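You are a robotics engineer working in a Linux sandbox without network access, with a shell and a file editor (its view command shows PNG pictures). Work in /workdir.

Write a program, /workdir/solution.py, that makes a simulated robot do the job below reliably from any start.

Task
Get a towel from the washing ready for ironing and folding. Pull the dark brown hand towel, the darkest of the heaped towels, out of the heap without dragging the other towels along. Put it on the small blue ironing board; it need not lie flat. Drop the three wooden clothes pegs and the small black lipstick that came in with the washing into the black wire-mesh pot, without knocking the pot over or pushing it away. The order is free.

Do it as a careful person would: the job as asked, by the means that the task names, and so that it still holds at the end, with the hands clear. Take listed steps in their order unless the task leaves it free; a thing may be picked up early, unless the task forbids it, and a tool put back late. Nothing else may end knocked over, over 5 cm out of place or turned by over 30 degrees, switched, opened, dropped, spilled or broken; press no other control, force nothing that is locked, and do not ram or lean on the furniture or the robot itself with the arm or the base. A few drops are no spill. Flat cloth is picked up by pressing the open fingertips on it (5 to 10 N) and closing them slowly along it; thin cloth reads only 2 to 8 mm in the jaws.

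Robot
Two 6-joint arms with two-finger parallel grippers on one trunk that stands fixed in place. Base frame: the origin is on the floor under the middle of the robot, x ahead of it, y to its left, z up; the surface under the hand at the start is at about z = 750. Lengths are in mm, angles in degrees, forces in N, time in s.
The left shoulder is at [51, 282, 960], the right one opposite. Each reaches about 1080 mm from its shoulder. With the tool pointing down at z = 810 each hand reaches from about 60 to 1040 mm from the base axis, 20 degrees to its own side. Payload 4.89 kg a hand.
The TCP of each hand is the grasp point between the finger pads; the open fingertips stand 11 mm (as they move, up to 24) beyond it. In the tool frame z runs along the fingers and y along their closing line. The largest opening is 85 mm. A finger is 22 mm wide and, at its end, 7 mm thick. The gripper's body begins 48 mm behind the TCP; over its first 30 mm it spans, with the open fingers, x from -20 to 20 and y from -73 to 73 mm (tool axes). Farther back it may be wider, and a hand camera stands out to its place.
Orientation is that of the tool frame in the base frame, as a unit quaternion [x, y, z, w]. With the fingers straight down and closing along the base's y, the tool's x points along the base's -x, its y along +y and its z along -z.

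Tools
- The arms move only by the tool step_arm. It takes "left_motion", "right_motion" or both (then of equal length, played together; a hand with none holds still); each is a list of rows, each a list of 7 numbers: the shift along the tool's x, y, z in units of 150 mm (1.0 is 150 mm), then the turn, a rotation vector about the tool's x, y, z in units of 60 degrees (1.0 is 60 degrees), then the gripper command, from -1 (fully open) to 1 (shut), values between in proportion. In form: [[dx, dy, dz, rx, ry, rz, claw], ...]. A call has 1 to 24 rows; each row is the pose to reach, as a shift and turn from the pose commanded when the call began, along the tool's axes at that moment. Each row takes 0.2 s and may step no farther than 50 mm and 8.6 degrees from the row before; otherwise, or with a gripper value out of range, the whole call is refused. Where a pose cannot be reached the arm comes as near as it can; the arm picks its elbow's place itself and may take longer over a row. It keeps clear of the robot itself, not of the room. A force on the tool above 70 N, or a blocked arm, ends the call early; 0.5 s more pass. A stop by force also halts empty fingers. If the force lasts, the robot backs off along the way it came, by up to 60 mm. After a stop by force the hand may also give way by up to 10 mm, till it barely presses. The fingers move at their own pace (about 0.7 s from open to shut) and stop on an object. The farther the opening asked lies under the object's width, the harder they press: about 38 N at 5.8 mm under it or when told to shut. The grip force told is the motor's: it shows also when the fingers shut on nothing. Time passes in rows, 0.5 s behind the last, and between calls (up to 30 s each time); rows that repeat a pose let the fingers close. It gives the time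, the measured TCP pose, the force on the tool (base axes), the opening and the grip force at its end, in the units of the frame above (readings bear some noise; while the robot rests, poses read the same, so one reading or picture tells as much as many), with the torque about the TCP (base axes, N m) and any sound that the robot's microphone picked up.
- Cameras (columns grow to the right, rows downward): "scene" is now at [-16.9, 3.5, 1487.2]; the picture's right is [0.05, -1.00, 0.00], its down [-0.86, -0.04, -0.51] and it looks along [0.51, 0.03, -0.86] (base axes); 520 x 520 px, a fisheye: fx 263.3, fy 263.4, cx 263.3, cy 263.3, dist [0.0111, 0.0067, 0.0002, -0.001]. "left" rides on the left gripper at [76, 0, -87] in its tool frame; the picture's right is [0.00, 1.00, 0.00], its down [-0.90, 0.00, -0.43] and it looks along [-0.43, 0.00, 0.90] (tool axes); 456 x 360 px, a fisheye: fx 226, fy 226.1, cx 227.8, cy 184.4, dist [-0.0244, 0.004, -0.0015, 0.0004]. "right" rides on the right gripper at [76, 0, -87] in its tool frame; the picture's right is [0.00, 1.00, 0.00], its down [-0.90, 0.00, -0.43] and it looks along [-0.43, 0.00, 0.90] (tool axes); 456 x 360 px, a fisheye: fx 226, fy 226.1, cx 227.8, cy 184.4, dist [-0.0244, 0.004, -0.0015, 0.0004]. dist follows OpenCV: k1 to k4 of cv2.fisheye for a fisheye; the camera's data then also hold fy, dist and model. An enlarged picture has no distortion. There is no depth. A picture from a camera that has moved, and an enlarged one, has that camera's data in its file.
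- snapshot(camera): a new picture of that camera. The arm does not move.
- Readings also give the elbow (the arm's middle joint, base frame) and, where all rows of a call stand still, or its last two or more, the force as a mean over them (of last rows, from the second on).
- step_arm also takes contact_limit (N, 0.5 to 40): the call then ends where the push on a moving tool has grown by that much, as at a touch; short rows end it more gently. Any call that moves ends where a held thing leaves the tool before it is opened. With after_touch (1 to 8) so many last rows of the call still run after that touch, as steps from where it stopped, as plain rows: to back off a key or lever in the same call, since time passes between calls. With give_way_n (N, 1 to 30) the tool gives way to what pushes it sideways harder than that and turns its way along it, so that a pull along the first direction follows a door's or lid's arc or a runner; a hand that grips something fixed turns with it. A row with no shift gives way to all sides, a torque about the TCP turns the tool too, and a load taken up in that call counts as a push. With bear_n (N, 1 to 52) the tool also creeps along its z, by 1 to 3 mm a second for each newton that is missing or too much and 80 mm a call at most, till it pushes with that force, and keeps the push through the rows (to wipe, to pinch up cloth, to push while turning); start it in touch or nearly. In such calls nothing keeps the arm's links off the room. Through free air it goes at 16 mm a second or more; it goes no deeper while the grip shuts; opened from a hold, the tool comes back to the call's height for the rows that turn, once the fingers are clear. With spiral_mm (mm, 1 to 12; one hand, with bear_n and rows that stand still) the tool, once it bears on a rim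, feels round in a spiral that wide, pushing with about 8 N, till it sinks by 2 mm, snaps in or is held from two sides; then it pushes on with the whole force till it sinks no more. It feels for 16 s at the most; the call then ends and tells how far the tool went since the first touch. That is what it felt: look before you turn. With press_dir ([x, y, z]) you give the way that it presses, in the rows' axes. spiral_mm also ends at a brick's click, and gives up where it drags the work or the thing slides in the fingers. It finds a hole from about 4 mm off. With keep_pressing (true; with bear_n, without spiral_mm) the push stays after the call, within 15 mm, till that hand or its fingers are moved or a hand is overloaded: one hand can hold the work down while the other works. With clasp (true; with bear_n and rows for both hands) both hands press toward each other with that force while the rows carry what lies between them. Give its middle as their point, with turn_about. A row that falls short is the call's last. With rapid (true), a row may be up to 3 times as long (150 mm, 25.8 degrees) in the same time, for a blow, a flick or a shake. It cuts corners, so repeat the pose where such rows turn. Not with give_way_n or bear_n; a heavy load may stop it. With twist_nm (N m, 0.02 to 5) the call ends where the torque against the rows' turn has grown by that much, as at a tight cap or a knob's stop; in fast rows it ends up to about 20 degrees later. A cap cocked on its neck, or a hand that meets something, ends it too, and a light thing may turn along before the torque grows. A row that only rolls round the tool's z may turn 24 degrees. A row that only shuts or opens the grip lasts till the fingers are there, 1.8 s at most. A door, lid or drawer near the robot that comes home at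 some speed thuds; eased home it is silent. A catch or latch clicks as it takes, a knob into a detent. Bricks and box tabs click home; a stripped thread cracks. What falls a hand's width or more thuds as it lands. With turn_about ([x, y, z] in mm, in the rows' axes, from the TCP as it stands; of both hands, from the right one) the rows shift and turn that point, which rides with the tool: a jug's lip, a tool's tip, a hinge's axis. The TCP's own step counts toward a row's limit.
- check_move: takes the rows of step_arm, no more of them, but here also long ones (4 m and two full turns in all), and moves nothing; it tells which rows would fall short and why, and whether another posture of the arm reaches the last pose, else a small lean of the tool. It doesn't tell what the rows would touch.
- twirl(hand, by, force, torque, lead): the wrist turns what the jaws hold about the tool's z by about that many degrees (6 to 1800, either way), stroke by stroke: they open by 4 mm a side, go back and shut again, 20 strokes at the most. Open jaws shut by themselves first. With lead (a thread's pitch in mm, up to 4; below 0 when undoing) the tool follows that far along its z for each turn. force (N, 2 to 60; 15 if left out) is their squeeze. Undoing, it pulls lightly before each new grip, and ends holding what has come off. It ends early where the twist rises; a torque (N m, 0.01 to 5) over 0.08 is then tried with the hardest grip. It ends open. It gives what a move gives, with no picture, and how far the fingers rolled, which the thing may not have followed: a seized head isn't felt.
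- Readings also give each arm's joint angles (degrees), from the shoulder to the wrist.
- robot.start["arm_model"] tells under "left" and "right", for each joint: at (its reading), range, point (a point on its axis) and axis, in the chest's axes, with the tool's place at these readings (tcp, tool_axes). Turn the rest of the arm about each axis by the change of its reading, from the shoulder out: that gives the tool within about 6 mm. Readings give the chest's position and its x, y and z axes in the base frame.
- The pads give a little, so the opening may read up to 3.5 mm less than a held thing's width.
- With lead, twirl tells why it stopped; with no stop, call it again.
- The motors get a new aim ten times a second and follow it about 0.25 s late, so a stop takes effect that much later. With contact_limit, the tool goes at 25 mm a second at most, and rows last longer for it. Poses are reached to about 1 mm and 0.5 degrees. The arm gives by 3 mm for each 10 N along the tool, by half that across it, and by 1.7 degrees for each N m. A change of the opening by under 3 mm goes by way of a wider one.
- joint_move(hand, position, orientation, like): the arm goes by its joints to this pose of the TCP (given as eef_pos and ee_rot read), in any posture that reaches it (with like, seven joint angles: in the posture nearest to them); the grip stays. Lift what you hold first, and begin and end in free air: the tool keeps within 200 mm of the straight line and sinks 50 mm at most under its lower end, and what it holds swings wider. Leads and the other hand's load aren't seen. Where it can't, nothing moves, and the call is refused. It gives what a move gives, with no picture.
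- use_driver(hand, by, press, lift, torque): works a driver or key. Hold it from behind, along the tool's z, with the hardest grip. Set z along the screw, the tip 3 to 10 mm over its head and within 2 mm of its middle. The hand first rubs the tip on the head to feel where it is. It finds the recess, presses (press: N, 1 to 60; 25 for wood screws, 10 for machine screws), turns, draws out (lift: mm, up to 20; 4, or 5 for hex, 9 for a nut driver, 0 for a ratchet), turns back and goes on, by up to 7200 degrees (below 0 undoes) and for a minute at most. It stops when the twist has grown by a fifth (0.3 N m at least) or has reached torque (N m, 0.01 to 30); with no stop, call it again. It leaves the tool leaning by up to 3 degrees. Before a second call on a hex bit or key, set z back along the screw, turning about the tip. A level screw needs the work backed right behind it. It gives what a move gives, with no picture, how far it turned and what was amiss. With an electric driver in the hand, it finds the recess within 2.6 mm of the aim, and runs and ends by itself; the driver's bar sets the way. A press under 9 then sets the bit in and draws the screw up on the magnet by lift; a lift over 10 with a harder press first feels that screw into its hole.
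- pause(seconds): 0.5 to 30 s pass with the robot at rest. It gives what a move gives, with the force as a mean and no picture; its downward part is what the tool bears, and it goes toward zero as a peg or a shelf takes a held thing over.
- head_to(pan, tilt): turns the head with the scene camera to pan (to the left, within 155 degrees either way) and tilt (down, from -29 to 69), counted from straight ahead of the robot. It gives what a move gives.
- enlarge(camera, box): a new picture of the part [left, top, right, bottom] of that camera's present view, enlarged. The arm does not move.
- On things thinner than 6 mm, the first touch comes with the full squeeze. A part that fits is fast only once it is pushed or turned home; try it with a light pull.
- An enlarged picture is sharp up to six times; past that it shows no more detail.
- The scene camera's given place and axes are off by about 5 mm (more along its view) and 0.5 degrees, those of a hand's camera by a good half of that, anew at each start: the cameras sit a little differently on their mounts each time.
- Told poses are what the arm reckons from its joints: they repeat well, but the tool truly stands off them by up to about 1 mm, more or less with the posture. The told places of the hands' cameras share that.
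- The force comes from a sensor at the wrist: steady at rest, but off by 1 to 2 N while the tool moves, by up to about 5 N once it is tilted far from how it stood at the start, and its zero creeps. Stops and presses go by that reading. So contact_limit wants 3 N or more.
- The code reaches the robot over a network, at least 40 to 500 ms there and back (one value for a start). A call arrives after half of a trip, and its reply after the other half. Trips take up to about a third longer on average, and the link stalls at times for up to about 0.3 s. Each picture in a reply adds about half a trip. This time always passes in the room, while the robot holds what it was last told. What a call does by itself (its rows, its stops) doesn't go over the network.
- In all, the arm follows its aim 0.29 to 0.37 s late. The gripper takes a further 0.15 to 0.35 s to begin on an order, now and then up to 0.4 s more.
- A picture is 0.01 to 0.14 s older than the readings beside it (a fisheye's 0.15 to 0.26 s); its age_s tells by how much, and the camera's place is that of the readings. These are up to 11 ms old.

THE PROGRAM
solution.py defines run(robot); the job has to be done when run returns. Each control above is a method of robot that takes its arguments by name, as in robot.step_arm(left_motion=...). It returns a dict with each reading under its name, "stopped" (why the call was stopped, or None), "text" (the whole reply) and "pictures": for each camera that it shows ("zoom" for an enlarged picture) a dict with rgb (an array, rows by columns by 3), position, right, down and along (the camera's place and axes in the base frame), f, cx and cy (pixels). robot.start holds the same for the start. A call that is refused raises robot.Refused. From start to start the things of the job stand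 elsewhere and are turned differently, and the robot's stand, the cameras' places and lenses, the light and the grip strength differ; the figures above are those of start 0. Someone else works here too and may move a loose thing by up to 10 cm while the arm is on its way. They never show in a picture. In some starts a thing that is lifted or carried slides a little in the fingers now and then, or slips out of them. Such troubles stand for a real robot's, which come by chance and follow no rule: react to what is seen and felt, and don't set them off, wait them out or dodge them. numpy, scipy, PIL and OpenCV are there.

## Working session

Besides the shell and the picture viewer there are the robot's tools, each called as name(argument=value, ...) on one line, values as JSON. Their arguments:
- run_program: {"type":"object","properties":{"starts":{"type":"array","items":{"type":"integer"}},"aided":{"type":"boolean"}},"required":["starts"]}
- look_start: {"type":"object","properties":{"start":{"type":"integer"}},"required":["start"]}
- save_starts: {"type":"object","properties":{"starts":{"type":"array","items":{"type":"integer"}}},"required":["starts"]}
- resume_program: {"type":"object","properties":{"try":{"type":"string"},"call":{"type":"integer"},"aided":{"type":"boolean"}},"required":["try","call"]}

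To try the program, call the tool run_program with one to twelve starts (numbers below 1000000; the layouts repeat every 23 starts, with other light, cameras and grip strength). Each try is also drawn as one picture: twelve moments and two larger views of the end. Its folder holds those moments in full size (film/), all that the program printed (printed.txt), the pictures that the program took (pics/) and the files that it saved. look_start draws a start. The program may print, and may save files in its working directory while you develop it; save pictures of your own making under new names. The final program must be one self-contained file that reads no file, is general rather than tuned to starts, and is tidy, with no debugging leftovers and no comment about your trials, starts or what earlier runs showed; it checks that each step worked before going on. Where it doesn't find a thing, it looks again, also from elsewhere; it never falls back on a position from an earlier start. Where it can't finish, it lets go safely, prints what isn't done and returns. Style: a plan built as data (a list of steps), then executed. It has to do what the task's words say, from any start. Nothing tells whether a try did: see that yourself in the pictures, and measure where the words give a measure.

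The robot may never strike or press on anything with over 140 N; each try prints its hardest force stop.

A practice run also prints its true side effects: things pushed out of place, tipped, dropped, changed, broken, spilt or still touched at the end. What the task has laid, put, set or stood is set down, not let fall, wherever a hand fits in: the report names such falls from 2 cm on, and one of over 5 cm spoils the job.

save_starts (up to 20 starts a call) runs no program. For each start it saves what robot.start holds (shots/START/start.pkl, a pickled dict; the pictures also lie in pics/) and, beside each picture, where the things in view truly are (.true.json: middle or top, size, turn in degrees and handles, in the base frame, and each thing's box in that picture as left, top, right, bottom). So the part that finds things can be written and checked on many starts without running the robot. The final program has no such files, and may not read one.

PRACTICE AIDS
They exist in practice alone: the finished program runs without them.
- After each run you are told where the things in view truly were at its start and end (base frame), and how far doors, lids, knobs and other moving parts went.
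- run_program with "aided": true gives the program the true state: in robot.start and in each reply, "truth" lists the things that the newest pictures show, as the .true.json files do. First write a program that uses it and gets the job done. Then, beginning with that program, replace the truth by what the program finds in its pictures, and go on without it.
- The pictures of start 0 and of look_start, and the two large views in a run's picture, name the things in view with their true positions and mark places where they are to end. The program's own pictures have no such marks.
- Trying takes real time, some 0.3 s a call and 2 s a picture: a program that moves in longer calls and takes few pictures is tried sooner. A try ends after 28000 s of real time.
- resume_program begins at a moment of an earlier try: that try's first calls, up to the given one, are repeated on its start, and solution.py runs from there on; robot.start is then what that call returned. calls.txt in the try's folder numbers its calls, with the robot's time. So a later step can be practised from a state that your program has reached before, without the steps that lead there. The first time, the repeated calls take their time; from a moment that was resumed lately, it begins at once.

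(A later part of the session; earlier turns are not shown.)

run_program(starts=[1,2,4,7,10,12,15,18], aided=true)

```text
start 1: the program ran to its end; ended at 377 s after 210 calls; force stops 0; side effects: none; picture: runs/021_start1/film.png
truly, at the start (base frame, mm): dark brown hand towel middle [888.0, -501.0, 763.0], its own corners [[971.0, -634.0, 753.0], [686.0, -534.0, 754.0], [736.0, -584.0, 754.0], [949.0, -659.0, 759.0]], 27% lying open; table ironing board top [870.0, -40.0, 800.0], turned -90.0 degrees; clothes peg middle [527.0, -238.0, 755.0], turned 11.0 degrees; pen pot middle [529.0, 317.0, 799.0], turned 3.0 degrees; clothes peg middle [460.0, 130.0, 755.0], turned 69.0 degrees; clothes peg middle [569.0, -88.0, 755.0], turned -24.0 degrees; black lipstick middle [586.0, 208.0, 757.0], turned -124.0 degrees; clothes peg jaw middle [523.0, -246.0, 755.0], turned to -0.0 degrees (shut 0.0, open 17.0); clothes peg jaw middle [561.0, -93.0, 755.0], turned to -0.0 degrees (shut 0.0, open 17.0); clothes peg jaw middle [465.0, 122.0, 755.0], turned to -0.0 degrees (shut 0.0, open 17.0)
truly, at the end (base frame, mm): dark brown hand towel middle [888.0, -501.0, 763.0], its own corners [[971.0, -634.0, 753.0], [686.0, -534.0, 754.0], [736.0, -584.0, 754.0], [949.0, -659.0, 759.0]], 27% lying open; table ironing board top [870.0, -40.0, 800.0], turned -90.0 degrees; clothes peg middle [533.0, 319.0, 768.0], turned -87.0 degrees; pen pot middle [529.0, 318.0, 799.0], turned 3.0 degrees; clothes peg middle [528.0, 315.0, 795.0], turned 58.0 degrees; clothes peg middle [532.0, 319.0, 780.0], turned -86.0 degrees; black lipstick middle [586.0, 208.0, 757.0], turned -124.0 degrees; clothes peg jaw middle [527.0, 313.0, 786.0], turned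 to -0.0 degrees (shut 0.0, open 17.0); clothes peg jaw middle [524.0, 324.0, 780.0], turned to -0.0 degrees (shut 0.0, open 17.0); clear box lid middle [453.0, -838.0, 833.0], turned to -0.0 degrees (shut 0.0, open 100.0); clothes peg jaw middle [525.0, 324.0, 769.0], turned to -0.0 degrees (shut 0.0, open 17.0); black brush case middle [458.0, -760.0, 788.0], turned -90.0 degrees; grey make-up box middle [458.0, -824.0, 786.0], turned -90.0 degrees
truly, parts that move: clothes peg jaw turns from 0 (shut) to 17 (open) degrees: -0 at the start, -0 to -0 on the way, -0 at the end; clothes peg jaw turns from 0 (shut) to 17 (open) degrees: -0 at the start, -0 to -0 on the way, -0 at the end; clothes peg jaw turns from 0 (shut) to 17 (open) degrees: -0 at the start, -0 to -0 on the way, -0 at the end; clothes peg jaw turns from 0 (shut) to 17 (open) degrees: -0 at the start, -0 to 3.9 on the way, -0 at the end; clear box lid turns from 0 (shut) to 100 (open) degrees: -0 at the start, -0 to -0 on the way, -0 at the end; top white drawer unit drawer slides from 0 (shut) to 475 (open) mm: 0 at the start, 0 to 0 on the way, 0 at the end; second white drawer unit drawer slides from 0 (shut) to 475 (open) mm: -0 at the start, -0 to -0 on the way, -0 at the end; third white drawer unit drawer slides from 0 (shut) to 475 (open) mm: 0 at the start, 0 to 0 on the way, 0 at the end
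clo [([678, -119], 140, 'board 42 pot 426')] ['picked']
clo [([762, 192], -105, 'board 4 pot 225')] ['set clear', 'picked']
clo [([702, -160], -103, 'board 20 pot 472')] ['set clear', 'picked']
clo [([728, 176], -105, 'board 26 pot 206')] ['set clear', 'in pot']
calls 210 real 577

start 2: the program ran to its end; ended at 290 s after 163 calls; force stops 0; side effects: none; picture: runs/021_start2/film.png
truly, at the start (base frame, mm): dark brown hand towel middle [838.0, -451.0, 763.0], its own corners [[921.0, -584.0, 753.0], [636.0, -484.0, 754.0], [686.0, -534.0, 754.0], [899.0, -609.0, 759.0]], 27% lying open; table ironing board top [820.0, 10.0, 800.0], turned -90.0 degrees; clothes peg middle [380.0, -138.0, 755.0], turned 42.0 degrees; pen pot middle [600.0, 344.0, 799.0], turned 168.0 degrees; clothes peg middle [579.0, 89.0, 755.0], turned -84.0 degrees; clothes peg middle [398.0, 141.0, 755.0], turned -150.0 degrees; black lipstick middle [496.0, 141.0, 757.0], turned 68.0 degrees; clothes peg jaw middle [570.0, 94.0, 755.0], turned to -0.0 degrees (shut 0.0, open 17.0); clothes peg jaw middle [381.0, -148.0, 755.0], turned to -0.0 degrees (shut 0.0, open 17.0); clothes peg jaw middle [399.0, 150.0, 755.0], turned to -0.0 degrees (shut 0.0, open 17.0); table ironing board middle [820.0, 60.0, 775.0], turned -90.0 degrees
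truly, at the end (base frame, mm): dark brown hand towel middle [838.0, -451.0, 763.0], its own corners [[921.0, -584.0, 753.0], [636.0, -484.0, 754.0], [686.0, -534.0, 754.0], [899.0, -609.0, 759.0]], 27% lying open; table ironing board top [820.0, 10.0, 800.0], turned -90.0 degrees; clothes peg middle [380.0, -138.0, 755.0], turned 42.0 degrees; pen pot middle [600.0, 345.0, 799.0], turned 168.0 degrees; clothes peg middle [579.0, 89.0, 755.0], turned -84.0 degrees; clothes peg middle [398.0, 141.0, 755.0], turned -150.0 degrees; black lipstick middle [585.0, 345.0, 761.0], turned 91.0 degrees; clear box lid middle [403.0, -788.0, 833.0], turned to -0.0 degrees (shut 0.0, open 100.0); black brush case middle [408.0, -710.0, 788.0], turned -90.0 degrees; grey make-up box middle [408.0, -774.0, 786.0], turned -90.0 degrees; slate grey hand towel middle [716.0, -523.0, 816.0], its own corners [[870.0, -479.0, 837.0], [518.0, -496.0, 735.0], [559.0, -637.0, 819.0], [889.0, -665.0, 753.0]], 26% lying open; clear storage box middle [405.0, -788.0, 790.0], turned -90.0 degrees
truly, parts that move: clothes peg jaw turns from 0 (shut) to 17 (open) degrees: -0 at the start, -0 to -0 on the way, -0 at the end; clothes peg jaw turns from 0 (shut) to 17 (open) degrees: -0 at the start, -0 to -0 on the way, -0 at the end; clothes peg jaw turns from 0 (shut) to 17 (open) degrees: -0 at the start, -0 to -0 on the way, -0 at the end; clear box lid turns from 0 (shut) to 100 (open) degrees: -0 at the start, -0 to -0 on the way, -0 at the end; top white drawer unit drawer slides from 0 (shut) to 475 (open) mm: 0 at the start, 0 to 0 on the way, 0 at the end; trolley castor turns from 0 (shut) to 360 (open) degrees: 0 at the start, 0 to 0 on the way, 0 at the end; second white drawer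 unit drawer slides from 0 (shut) to 475 (open) mm: -0 at the start, -0 to -0 on the way, -0 at the end; trolley wheel turns from 0 (shut) to 360 (open) degrees: 0 at the start, 0 to 0 on the way, 0 at the end
lip [([496, 141], 68, 'board 178 pot 191')] ['it slipped out of the fingers', 'picked']
lip [([649, -27], 87, 'board 22 pot 336')] ['set clear', 'picked']
lip [([581, 417], -10, 'board 215 pot 31')] ['picked']
lip [([552, 427], 163, 'board 244 pot 52')] ['picked']
lip [([679, 206], -101, 'board 17 pot 120')] ['set clear', 'in pot']
calls 163 real 471

start 4: the program ran to its end; ended at 239 s after 139 calls; force stops 0; side effects: none; picture: runs/021_start4/film.png
truly, at the start (base frame, mm): dark brown hand towel middle [838.0, -451.0, 763.0], its own corners [[921.0, -584.0, 753.0], [636.0, -484.0, 754.0], [686.0, -533.0, 754.0], [900.0, -609.0, 759.0]], 27% lying open; table ironing board top [820.0, 10.0, 800.0], turned -90.0 degrees; clothes peg middle [386.0, 119.0, 755.0], turned -107.0 degrees; pen pot middle [445.0, 419.0, 799.0], turned -95.0 degrees; clothes peg middle [583.0, 87.0, 755.0], turned -156.0 degrees; clothes peg middle [528.0, 187.0, 755.0], turned -104.0 degrees; black lipstick middle [579.0, 336.0, 757.0], turned -94.0 degrees; cream trolley middle [838.0, 625.0, 1132.0], turned -90.0 degrees; trolley castor middle [657.0, 533.0, 778.0], turned to 0.0 degrees (shut 0.0, open 360.0); trolley wheel middle [652.0, 533.0, 765.0], turned to 0.0 degrees (shut 0.0, open 360.0); clothes peg jaw middle [585.0, 96.0, 755.0], turned to -0.0 degrees (shut 0.0, open 17.0); clothes peg jaw middle [522.0, 194.0, 755.0], turned to -0.0 degrees (shut 0.0, open 17.0)
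truly, at the end (base frame, mm): dark brown hand towel middle [838.0, -451.0, 763.0], its own corners [[921.0, -584.0, 753.0], [636.0, -484.0, 754.0], [686.0, -533.0, 754.0], [900.0, -609.0, 759.0]], 27% lying open; table ironing board top [820.0, 10.0, 800.0], turned -90.0 degrees; clothes peg middle [440.0, 418.0, 784.0], turned 101.0 degrees; pen pot middle [445.0, 419.0, 799.0], turned -95.0 degrees; clothes peg middle [443.0, 417.0, 773.0], turned 105.0 degrees; clothes peg middle [715.0, 238.0, 755.0], turned -127.0 degrees; black lipstick middle [579.0, 336.0, 757.0], turned -94.0 degrees; clear box lid middle [403.0, -788.0, 833.0], turned to -0.0 degrees (shut 0.0, open 100.0); clothes peg jaw middle [448.0, 414.0, 782.0], turned to -0.0 degrees (shut 0.0, open 17.0); black brush case middle [408.0, -710.0, 788.0], turned -90.0 degrees; clothes peg jaw middle [444.0, 414.0, 765.0], turned to -0.0 degrees (shut 0.0, open 17.0); grey make-up box middle [408.0, -774.0, 786.0], turned -90.0 degrees; slate grey hand towel middle [716.0, -523.0, 816.0], its own corners [[870.0, -479.0, 837.0], [518.0, -496.0, 735.0], [559.0, -637.0, 819.0], [889.0, -665.0, 753.0]], 26% lying open; clear storage box middle [405.0, -788.0, 790.0], turned -90.0 degrees; cream trolley middle [838.0, 625.0, 1132.0], turned -90.0 degrees
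truly, parts that move: trolley castor turns from 0 (shut) to 360 (open) degrees: 0 at the start, 0 to 0 on the way, 0 at the end; trolley wheel turns from 0 (shut) to 360 (open) degrees: 0 at the start, 0 to 0 on the way, 0 at the end; clothes peg jaw turns from 0 (shut) to 17 (open) degrees: -0 at the start, -0 to -0 on the way, -0 at the end; clothes peg jaw turns from 0 (shut) to 17 (open) degrees: -0 at the start, -0 to -0 on the way, -0 at the end; clear box lid turns from 0 (shut) to 100 (open) degrees: -0 at the start, -0 to -0 on the way, -0 at the end; clothes peg jaw turns from 0 (shut) to 17 (open) degrees: -0 at the start, -0 to -0 on the way, -0 at the end; clothes peg jaw turns from 0 (shut) to 17 (open) degrees: -0 at the start, -0 to -0 on the way, -0 at the end; top white drawer unit drawer slides from 0 (shut) to 475 (open) mm: 0 at the start, 0 to 0 on the way, 0 at the end
clo [([715, 238], -127, 'board 10 pot 271')] ['it is not where it was seen', 'it is not where it was seen', 'it is not where it was seen', 'it is not where it was seen', 'it is not where it was seen']
calls 139 real 392

start 7: the program ran to its end; ended at 380 s after 210 calls; force stops 0; side effects: none; picture: runs/021_start7/film.png
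truly, at the start (base frame, mm): dark brown hand towel middle [888.0, -451.0, 763.0], its own corners [[971.0, -584.0, 753.0], [686.0, -484.0, 754.0], [736.0, -533.0, 754.0], [950.0, -609.0, 759.0]], 27% lying open; table ironing board top [870.0, 10.0, 800.0], turned -90.0 degrees; clothes peg middle [494.0, 176.0, 755.0], turned -174.0 degrees; pen pot middle [705.0, 386.0, 799.0], turned -42.0 degrees; clothes peg middle [477.0, 204.0, 755.0], turned 179.0 degrees; clothes peg middle [459.0, -134.0, 755.0], turned -72.0 degrees; black lipstick middle [678.0, 167.0, 757.0], turned 162.0 degrees; clothes peg jaw middle [483.0, 212.0, 755.0], turned to -0.0 degrees (shut 0.0, open 17.0); clothes peg jaw middle [499.0, 185.0, 755.0], turned to -0.0 degrees (shut 0.0, open 17.0); clothes peg jaw middle [450.0, -131.0, 755.0], turned to -0.0 degrees (shut 0.0, open 17.0); trolley castor middle [707.0, 533.0, 778.0], turned to 0.0 degrees (shut 0.0, open 360.0); trolley wheel middle [702.0, 533.0, 765.0], turned to 0.0 degrees (shut 0.0, open 360.0)
truly, at the end (base frame, mm): dark brown hand towel middle [888.0, -451.0, 763.0], its own corners [[971.0, -584.0, 753.0], [686.0, -484.0, 754.0], [736.0, -533.0, 754.0], [950.0, -609.0, 759.0]], 27% lying open; table ironing board top [871.0, 10.0, 800.0], turned -90.0 degrees; clothes peg middle [494.0, 176.0, 755.0], turned -174.0 degrees; pen pot middle [705.0, 386.0, 799.0], turned -42.0 degrees; clothes peg middle [477.0, 204.0, 755.0], turned 179.0 degrees; clothes peg middle [459.0, -134.0, 755.0], turned -72.0 degrees; black lipstick middle [718.0, 339.0, 757.0], turned 11.0 degrees; clear box lid middle [453.0, -788.0, 833.0], turned to -0.0 degrees (shut 0.0, open 100.0); black brush case middle [458.0, -710.0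, 788.0], turned -90.0 degrees; grey make-up box middle [458.0, -774.0, 786.0], turned -90.0 degrees; clear storage box middle [455.0, -788.0, 790.0], turned -90.0 degrees; clothes peg jaw middle [483.0, 212.0, 755.0], turned to -0.0 degrees (shut 0.0, open 17.0)
truly, parts that move: clothes peg jaw turns from 0 (shut) to 17 (open) degrees: -0 at the start, -0 to -0 on the way, -0 at the end; clothes peg jaw turns from 0 (shut) to 17 (open) degrees: -0 at the start, -0 to -0 on the way, -0 at the end; clothes peg jaw turns from 0 (shut) to 17 (open) degrees: -0 at the start, -0 to -0 on the way, -0 at the end; trolley castor turns from 0 (shut) to 360 (open) degrees: 0 at the start, 0 to 0 on the way, 0 at the end; trolley wheel turns from 0 (shut) to 360 (open) degrees: 0 at the start, 0 to 0 on the way, 0 at the end; clear box lid turns from 0 (shut) to 100 (open) degrees: -0 at the start, -0 to -0 on the way, -0 at the end; clothes peg jaw turns from 0 (shut) to 17 (open) degrees: -0 at the start, -0 to -0 on the way, -0 at the end; top white drawer unit drawer slides from 0 (shut) to 475 (open) mm: 0 at the start, 0 to 0 on the way, 0 at the end
lip [([638, 383], 105, 'board 184 pot 36')] ['set clear', 'picked']
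lip [([705, -129], 89, 'board 22 pot 484')] ['set clear', 'picked']
lip [([700, -118], -70, 'board 26 pot 473')] ['set clear', 'picked']
lip [([718, 339], 11, 'board 100 pot 16')] ['it is not where it was seen', 'it is not where it was seen', 'it is not where it was seen', 'it is not where it was seen', 'it is not where it was seen']
calls 210 real 617

start 10: the program ran to its end; ended at 459 s after 213 calls; force stops 0; side effects: none; picture: runs/021_start10/film.png
truly, at the start (base frame, mm): dark brown hand towel middle [838.0, -451.0, 763.0], its own corners [[921.0, -584.0, 753.0], [636.0, -484.0, 754.0], [686.0, -534.0, 754.0], [899.0, -609.0, 759.0]], 27% lying open; table ironing board top [820.0, 10.0, 800.0], turned -90.0 degrees; clothes peg middle [418.0, 59.0, 755.0], turned 108.0 degrees; pen pot middle [646.0, 406.0, 799.0], turned 41.0 degrees; clothes peg middle [554.0, 68.0, 755.0], turned 38.0 degrees; clothes peg middle [567.0, -28.0, 755.0], turned 0.0 degrees; black lipstick middle [605.0, 261.0, 757.0], turned -106.0 degrees; clothes peg jaw middle [554.0, 58.0, 755.0], turned to -0.0 degrees (shut 0.0, open 17.0); clothes peg jaw middle [427.0, 56.0, 755.0], turned to -0.0 degrees (shut 0.0, open 17.0); clothes peg jaw middle [561.0, -35.0, 755.0], turned to -0.0 degrees (shut 0.0, open 17.0); table ironing board middle [820.0, 60.0, 775.0], turned -90.0 degrees; trolley castor middle [657.0, 533.0, 778.0], turned to 0.0 degrees (shut 0.0, open 360.0); trolley wheel middle [652.0, 533.0, 765.0], turned to 0.0 degrees (shut 0.0, open 360.0)
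truly, at the end (base frame, mm): dark brown hand towel middle [838.0, -451.0, 763.0], its own corners [[921.0, -584.0, 753.0], [636.0, -484.0, 754.0], [686.0, -534.0, 754.0], [899.0, -609.0, 759.0]], 27% lying open; table ironing board top [822.0, 10.0, 800.0], turned -89.0 degrees; clothes peg middle [418.0, 59.0, 755.0], turned 108.0 degrees; pen pot middle [646.0, 407.0, 799.0], turned 41.0 degrees; clothes peg middle [554.0, 68.0, 755.0], turned 38.0 degrees; clothes peg middle [567.0, -28.0, 755.0], turned 0.0 degrees; black lipstick middle [648.0, 407.0, 761.0], turned -95.0 degrees; clear box lid middle [403.0, -788.0, 833.0], turned to -0.0 degrees (shut 0.0, open 100.0); black brush case middle [408.0, -710.0, 788.0], turned -90.0 degrees; grey make-up box middle [408.0, -774.0, 786.0], turned -90.0 degrees; slate grey hand towel middle [716.0, -523.0, 816.0], its own corners [[870.0, -479.0, 837.0], [518.0, -496.0, 735.0], [559.0, -637.0, 819.0], [889.0, -665.0, 753.0]], 26% lying open; clear storage box middle [405.0, -788.0, 790.0], turned -90.0 degrees
truly, parts that move: clothes peg jaw turns from 0 (shut) to 17 (open) degrees: -0 at the start, -0 to -0 on the way, -0 at the end; clothes peg jaw turns from 0 (shut) to 17 (open) degrees: -0 at the start, -0 to -0 on the way, -0 at the end; clothes peg jaw turns from 0 (shut) to 17 (open) degrees: -0 at the start, -0 to -0 on the way, -0 at the end; trolley castor turns from 0 (shut) to 360 (open) degrees: 0 at the start, 0 to 0 on the way, 0 at the end; trolley wheel turns from 0 (shut) to 360 (open) degrees: 0 at the start, 0 to 0 on the way, 0 at the end; clear box lid turns from 0 (shut) to 100 (open) degrees: -0 at the start, -0 to -0 on the way, -0 at the end; clothes peg jaw turns from 0 (shut)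 to 17 (open) degrees: -0 at the start, -0 to -0 on the way, -0 at the end; top white drawer unit drawer slides from 0 (shut) to 475 (open) mm: 0 at the start, 0 to 0 on the way, 0 at the end
lip [([681, 246], 89, 'board 32 pot 119')] ['the fingers did not come down on t', 'set clear', 'it slipped out of the fingers', 'picked']
lip [([651, -133], -104, 'board 24 pot 494')] ['set clear', 'picked']
lip [([580, 394], 110, 'board 206 pot 25')] ['set clear', 'picked']
lip [([578, 415], -76, 'board 223 pot 27')] ['set clear', 'in pot']
calls 213 real 635

start 12: the program ran to its end; ended at 425 s after 230 calls; force stops 0; side effects: none; picture: runs/021_start12/film.png
truly, at the start (base frame, mm): dark brown hand towel middle [838.0, -401.0, 763.0], its own corners [[921.0, -534.0, 753.0], [636.0, -434.0, 754.0], [686.0, -483.0, 754.0], [900.0, -559.0, 759.0]], 27% lying open; table ironing board top [820.0, 60.0, 800.0], turned -90.0 degrees; clothes peg middle [546.0, -206.0, 755.0], turned -22.0 degrees; pen pot middle [584.0, 397.0, 799.0], turned 96.0 degrees; clothes peg middle [523.0, 63.0, 755.0], turned 135.0 degrees; clothes peg middle [507.0, 315.0, 755.0], turned -27.0 degrees; black lipstick middle [396.0, 282.0, 757.0], turned -71.0 degrees; clothes peg jaw middle [498.0, 311.0, 755.0], turned to -0.0 degrees (shut 0.0, open 17.0); clothes peg jaw middle [538.0, -211.0, 755.0], turned to -0.0 degrees (shut 0.0, open 17.0); clothes peg jaw middle [533.0, 65.0, 755.0], turned to -0.0 degrees (shut 0.0, open 17.0)
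truly, at the end (base frame, mm): dark brown hand towel middle [838.0, -401.0, 763.0], its own corners [[921.0, -534.0, 753.0], [636.0, -434.0, 754.0], [686.0, -483.0, 754.0], [900.0, -559.0, 759.0]], 27% lying open; table ironing board top [820.0, 60.0, 800.0], turned -90.0 degrees; clothes peg middle [581.0, 396.0, 774.0], turned -74.0 degrees; pen pot middle [584.0, 397.0, 799.0], turned 96.0 degrees; clothes peg middle [580.0, 396.0, 784.0], turned 95.0 degrees; clothes peg middle [590.0, 396.0, 799.0], turned 91.0 degrees; black lipstick middle [396.0, 282.0, 757.0], turned -71.0 degrees; clear box lid middle [403.0, -738.0, 833.0], turned to -0.0 degrees (shut 0.0, open 100.0); black brush case middle [408.0, -660.0, 788.0], turned -90.0 degrees; clothes peg jaw middle [583.0, 392.0, 795.0], turned to -0.0 degrees (shut 0.0, open 17.0); grey make-up box middle [408.0, -724.0, 786.0], turned -90.0 degrees; clothes peg jaw middle [589.0, 391.0, 783.0], turned to -0.0 degrees (shut 0.0, open 17.0); clothes peg jaw middle [577.0, 402.0, 768.0], turned to -0.0 degrees (shut 0.0, open 17.0); clear storage box middle [405.0, -738.0, 790.0], turned -90.0 degrees; face towel carton middle [411.0, -802.0, 789.0], turned -90.0 degrees
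truly, parts that move: clothes peg jaw turns from 0 (shut) to 17 (open) degrees: -0 at the start, -0 to -0 on the way, -0 at the end; clothes peg jaw turns from 0 (shut) to 17 (open) degrees: -0 at the start, -0 to -0 on the way, -0 at the end; clothes peg jaw turns from 0 (shut) to 17 (open) degrees: -0 at the start, -0 to -0 on the way, -0 at the end; clear box lid turns from 0 (shut) to 100 (open) degrees: -0 at the start, -0 to -0 on the way, -0 at the end; clothes peg jaw turns from 0 (shut) to 17 (open) degrees: -0 at the start, -0 to -0 on the way, -0 at the end; top white drawer unit drawer slides from 0 (shut) to 475 (open) mm: 0 at the start, 0 to 0 on the way, 0 at the end; second white drawer unit drawer slides from 0 (shut) to 475 (open) mm: -0 at the start, -0 to -0 on the way, -0 at the end; clothes peg jaw turns from 0 (shut) to 17 (open) degrees: -0 at the start, -0 to -0 on the way, -0 at the end
clo [] ['set clear', 'picked']
clo [] ['set clear', 'picked']
clo [] ['set clear', 'picked']
clo [] ['set clear', 'in pot']
calls 230 real 692

start 15: the program ran to its end; ended at 439 s after 208 calls; force stops 0; side effects: none; picture: runs/021_start15/film.png
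truly, at the start (base frame, mm): dark brown hand towel middle [888.0, -451.0, 763.0], its own corners [[971.0, -584.0, 753.0], [686.0, -484.0, 754.0], [736.0, -533.0, 754.0], [950.0, -609.0, 759.0]], 27% lying open; table ironing board top [870.0, 10.0, 800.0], turned -90.0 degrees; clothes peg middle [662.0, 37.0, 755.0], turned -160.0 degrees; pen pot middle [674.0, 387.0, 799.0], turned -116.0 degrees; clothes peg middle [424.0, 147.0, 755.0], turned -154.0 degrees; clothes peg middle [446.0, 278.0, 755.0], turned -156.0 degrees; black lipstick middle [432.0, 383.0, 757.0], turned 148.0 degrees; clothes peg jaw middle [448.0, 287.0, 755.0], turned to -0.0 degrees (shut 0.0, open 17.0); clothes peg jaw middle [425.0, 156.0, 755.0], turned to -0.0 degrees (shut 0.0, open 17.0)
truly, at the end (base frame, mm): dark brown hand towel middle [888.0, -451.0, 763.0], its own corners [[971.0, -584.0, 753.0], [686.0, -484.0, 754.0], [736.0, -533.0, 754.0], [950.0, -609.0, 759.0]], 27% lying open; table ironing board top [875.0, 10.0, 800.0], turned -90.0 degrees; clothes peg middle [656.0, 385.0, 789.0], turned 119.0 degrees; pen pot middle [674.0, 387.0, 799.0], turned -116.0 degrees; clothes peg middle [675.0, 387.0, 788.0], turned -100.0 degrees; clothes peg middle [677.0, 390.0, 770.0], turned 131.0 degrees; black lipstick middle [432.0, 383.0, 757.0], turned 148.0 degrees; clear box lid middle [453.0, -788.0, 833.0], turned to -0.0 degrees (shut 0.0, open 100.0); black brush case middle [458.0, -710.0, 788.0], turned -90.0 degrees; grey make-up box middle [458.0, -774.0, 786.0], turned -90.0 degrees; clothes peg jaw middle [653.0, 390.0, 782.0], turned to -0.0 degrees (shut 0.0, open 17.0); clear storage box middle [455.0, -788.0, 790.0], turned -90.0 degrees; clothes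 peg jaw middle [677.0, 394.0, 782.0], turned to -0.0 degrees (shut 0.0, open 17.0)
truly, parts that move: clothes peg jaw turns from 0 (shut) to 17 (open) degrees: -0 at the start, -0 to -0 on the way, -0 at the end; clothes peg jaw turns from 0 (shut) to 17 (open) degrees: -0 at the start, -0 to -0 on the way, -0 at the end; clear box lid turns from 0 (shut) to 100 (open) degrees: -0 at the start, -0 to -0 on the way, -0 at the end; clothes peg jaw turns from 0 (shut) to 17 (open) degrees: -0 at the start, -0 to -0 on the way, -0 at the end; clothes peg jaw turns from 0 (shut) to 17 (open) degrees: -0 at the start, -0 to -0 on the way, -0 at the end; top white drawer unit drawer slides from 0 (shut) to 475 (open) mm: 0 at the start, 0 to 0 on the way, 0 at the end; second white drawer unit drawer slides from 0 (shut) to 475 (open) mm: -0 at the start, -0 to -0 on the way, -0 at the end; third white drawer unit drawer slides from 0 (shut) to 475 (open) mm: 0 at the start, 0 to 0 on the way, 0 at the end
clo [([608, 463], -146, 'board 258 pot 48')] ['picked']
clo [] ['set clear', 'picked']
clo [] ['set clear', 'picked']
clo [] ['set clear', 'in pot']
calls 208 real 657

start 18: the program ran to its end; ended at 302 s after 158 calls; force stops 0; side effects: none; picture: runs/021_start18/film.png
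truly, at the start (base frame, mm): dark brown hand towel middle [838.0, -401.0, 763.0], its own corners [[921.0, -534.0, 753.0], [636.0, -434.0, 754.0], [686.0, -483.0, 754.0], [900.0, -559.0, 759.0]], 27% lying open; table ironing board top [820.0, 60.0, 800.0], turned -90.0 degrees; clothes peg middle [596.0, 213.0, 755.0], turned 38.0 degrees; pen pot middle [677.0, 449.0, 799.0], turned 101.0 degrees; clothes peg middle [572.0, 108.0, 755.0], turned -160.0 degrees; clothes peg middle [476.0, 70.0, 755.0], turned 22.0 degrees; black lipstick middle [533.0, 415.0, 757.0], turned -7.0 degrees; clothes peg jaw middle [596.0, 203.0, 755.0], turned to -0.0 degrees (shut 0.0, open 17.0); clothes peg jaw middle [473.0, 61.0, 755.0], turned to -0.0 degrees (shut 0.0, open 17.0)
truly, at the end (base frame, mm): dark brown hand towel middle [838.0, -401.0, 763.0], its own corners [[921.0, -534.0, 753.0], [636.0, -434.0, 754.0], [686.0, -483.0, 754.0], [900.0, -559.0, 759.0]], 27% lying open; table ironing board top [820.0, 60.0, 800.0], turned -90.0 degrees; clothes peg middle [667.0, 94.0, 755.0], turned 91.0 degrees; pen pot middle [677.0, 450.0, 799.0], turned 101.0 degrees; clothes peg middle [678.0, 449.0, 767.0], turned 68.0 degrees; clothes peg middle [683.0, 449.0, 783.0], turned -99.0 degrees; black lipstick middle [533.0, 415.0, 757.0], turned -7.0 degrees; clear box lid middle [403.0, -738.0, 833.0], turned to -0.0 degrees (shut 0.0, open 100.0); black brush case middle [408.0, -660.0, 788.0], turned -90.0 degrees; grey make-up box middle [408.0, -724.0, 786.0], turned -90.0 degrees; clear storage box middle [405.0, -738.0, 790.0], turned -90.0 degrees; face towel carton middle [411.0, -802.0, 789.0], turned -90.0 degrees; clothes peg jaw middle [677.0, 455.0,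 786.0], turned to -0.0 degrees (shut 0.0, open 17.0)
truly, parts that move: clothes peg jaw turns from 0 (shut) to 17 (open) degrees: -0 at the start, -0 to -0 on the way, -0 at the end; clothes peg jaw turns from 0 (shut) to 17 (open) degrees: -0 at the start, -0 to -0 on the way, -0 at the end; clear box lid turns from 0 (shut) to 100 (open) degrees: -0 at the start, -0 to -0 on the way, -0 at the end; clothes peg jaw turns from 0 (shut) to 17 (open) degrees: -0 at the start, -0 to -0 on the way, -0 at the end; clothes peg jaw turns from 0 (shut) to 17 (open) degrees: -0 at the start, -0 to -0 on the way, -0 at the end; top white drawer unit drawer slides from 0 (shut) to 475 (open) mm: 0 at the start, 0 to 0 on the way, 0 at the end; second white drawer unit drawer slides from 0 (shut) to 475 (open) mm: -0 at the start, -0 to -0 on the way, -0 at the end; clothes peg jaw turns from 0 (shut) to 17 (open) degrees: -0 at the start, -0 to -0 on the way, -0 at the end
clo [([647, 88], 109, 'board 26 pot 323')] ['set clear', 'picked']
clo [([667, 94], 91, 'board 8 pot 316')] ['it is not where it was seen', 'the fingers did not come down on t', 'the fingers did not come down on t', 'it is not where it was seen', 'it is not where it was seen']
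calls 158 real 470
```

```bash
cd /workdir && cp dev/main_014.py solution.py
```

```text
(no output)
```

```bash
cd /workdir; ls; ls dev; wc -l dev/main.py dev/main_014.py solution.py; cmp solution.py dev/main_014.py && echo same
```

```text
dev
pics
runs
shots
solution.py
start0
tab.py
v
cam.py
dshow.py
e1.py
e2.py
e3.py
e4.py
ends.py
exp1.py
exp2.py
lib0.py
main.py
main_012.py
main_013.py
main_014.py
main_dbg.py
main_v0.py
mont.py
motion0.py
patch_cramp.py
patch_resume.py
potcases.pkl
pshow.py
solution_008.py
t1.py
t10.py
t11.py
t11s.py
t12.py
t13.py
t14.py
t15.py
t16.py
t17.pkl
t17.py
t18.py
t19.py
t2.py
t20.py
t21.py
t22.py
t23.py
t24.py
t3.py
t4.py
t5.py
t6.py
t7.py
t8.py
t9.py
tail.py
  1106 dev/main.py
  1027 dev/main_014.py
  1027 solution.py
  3160 total
same
```

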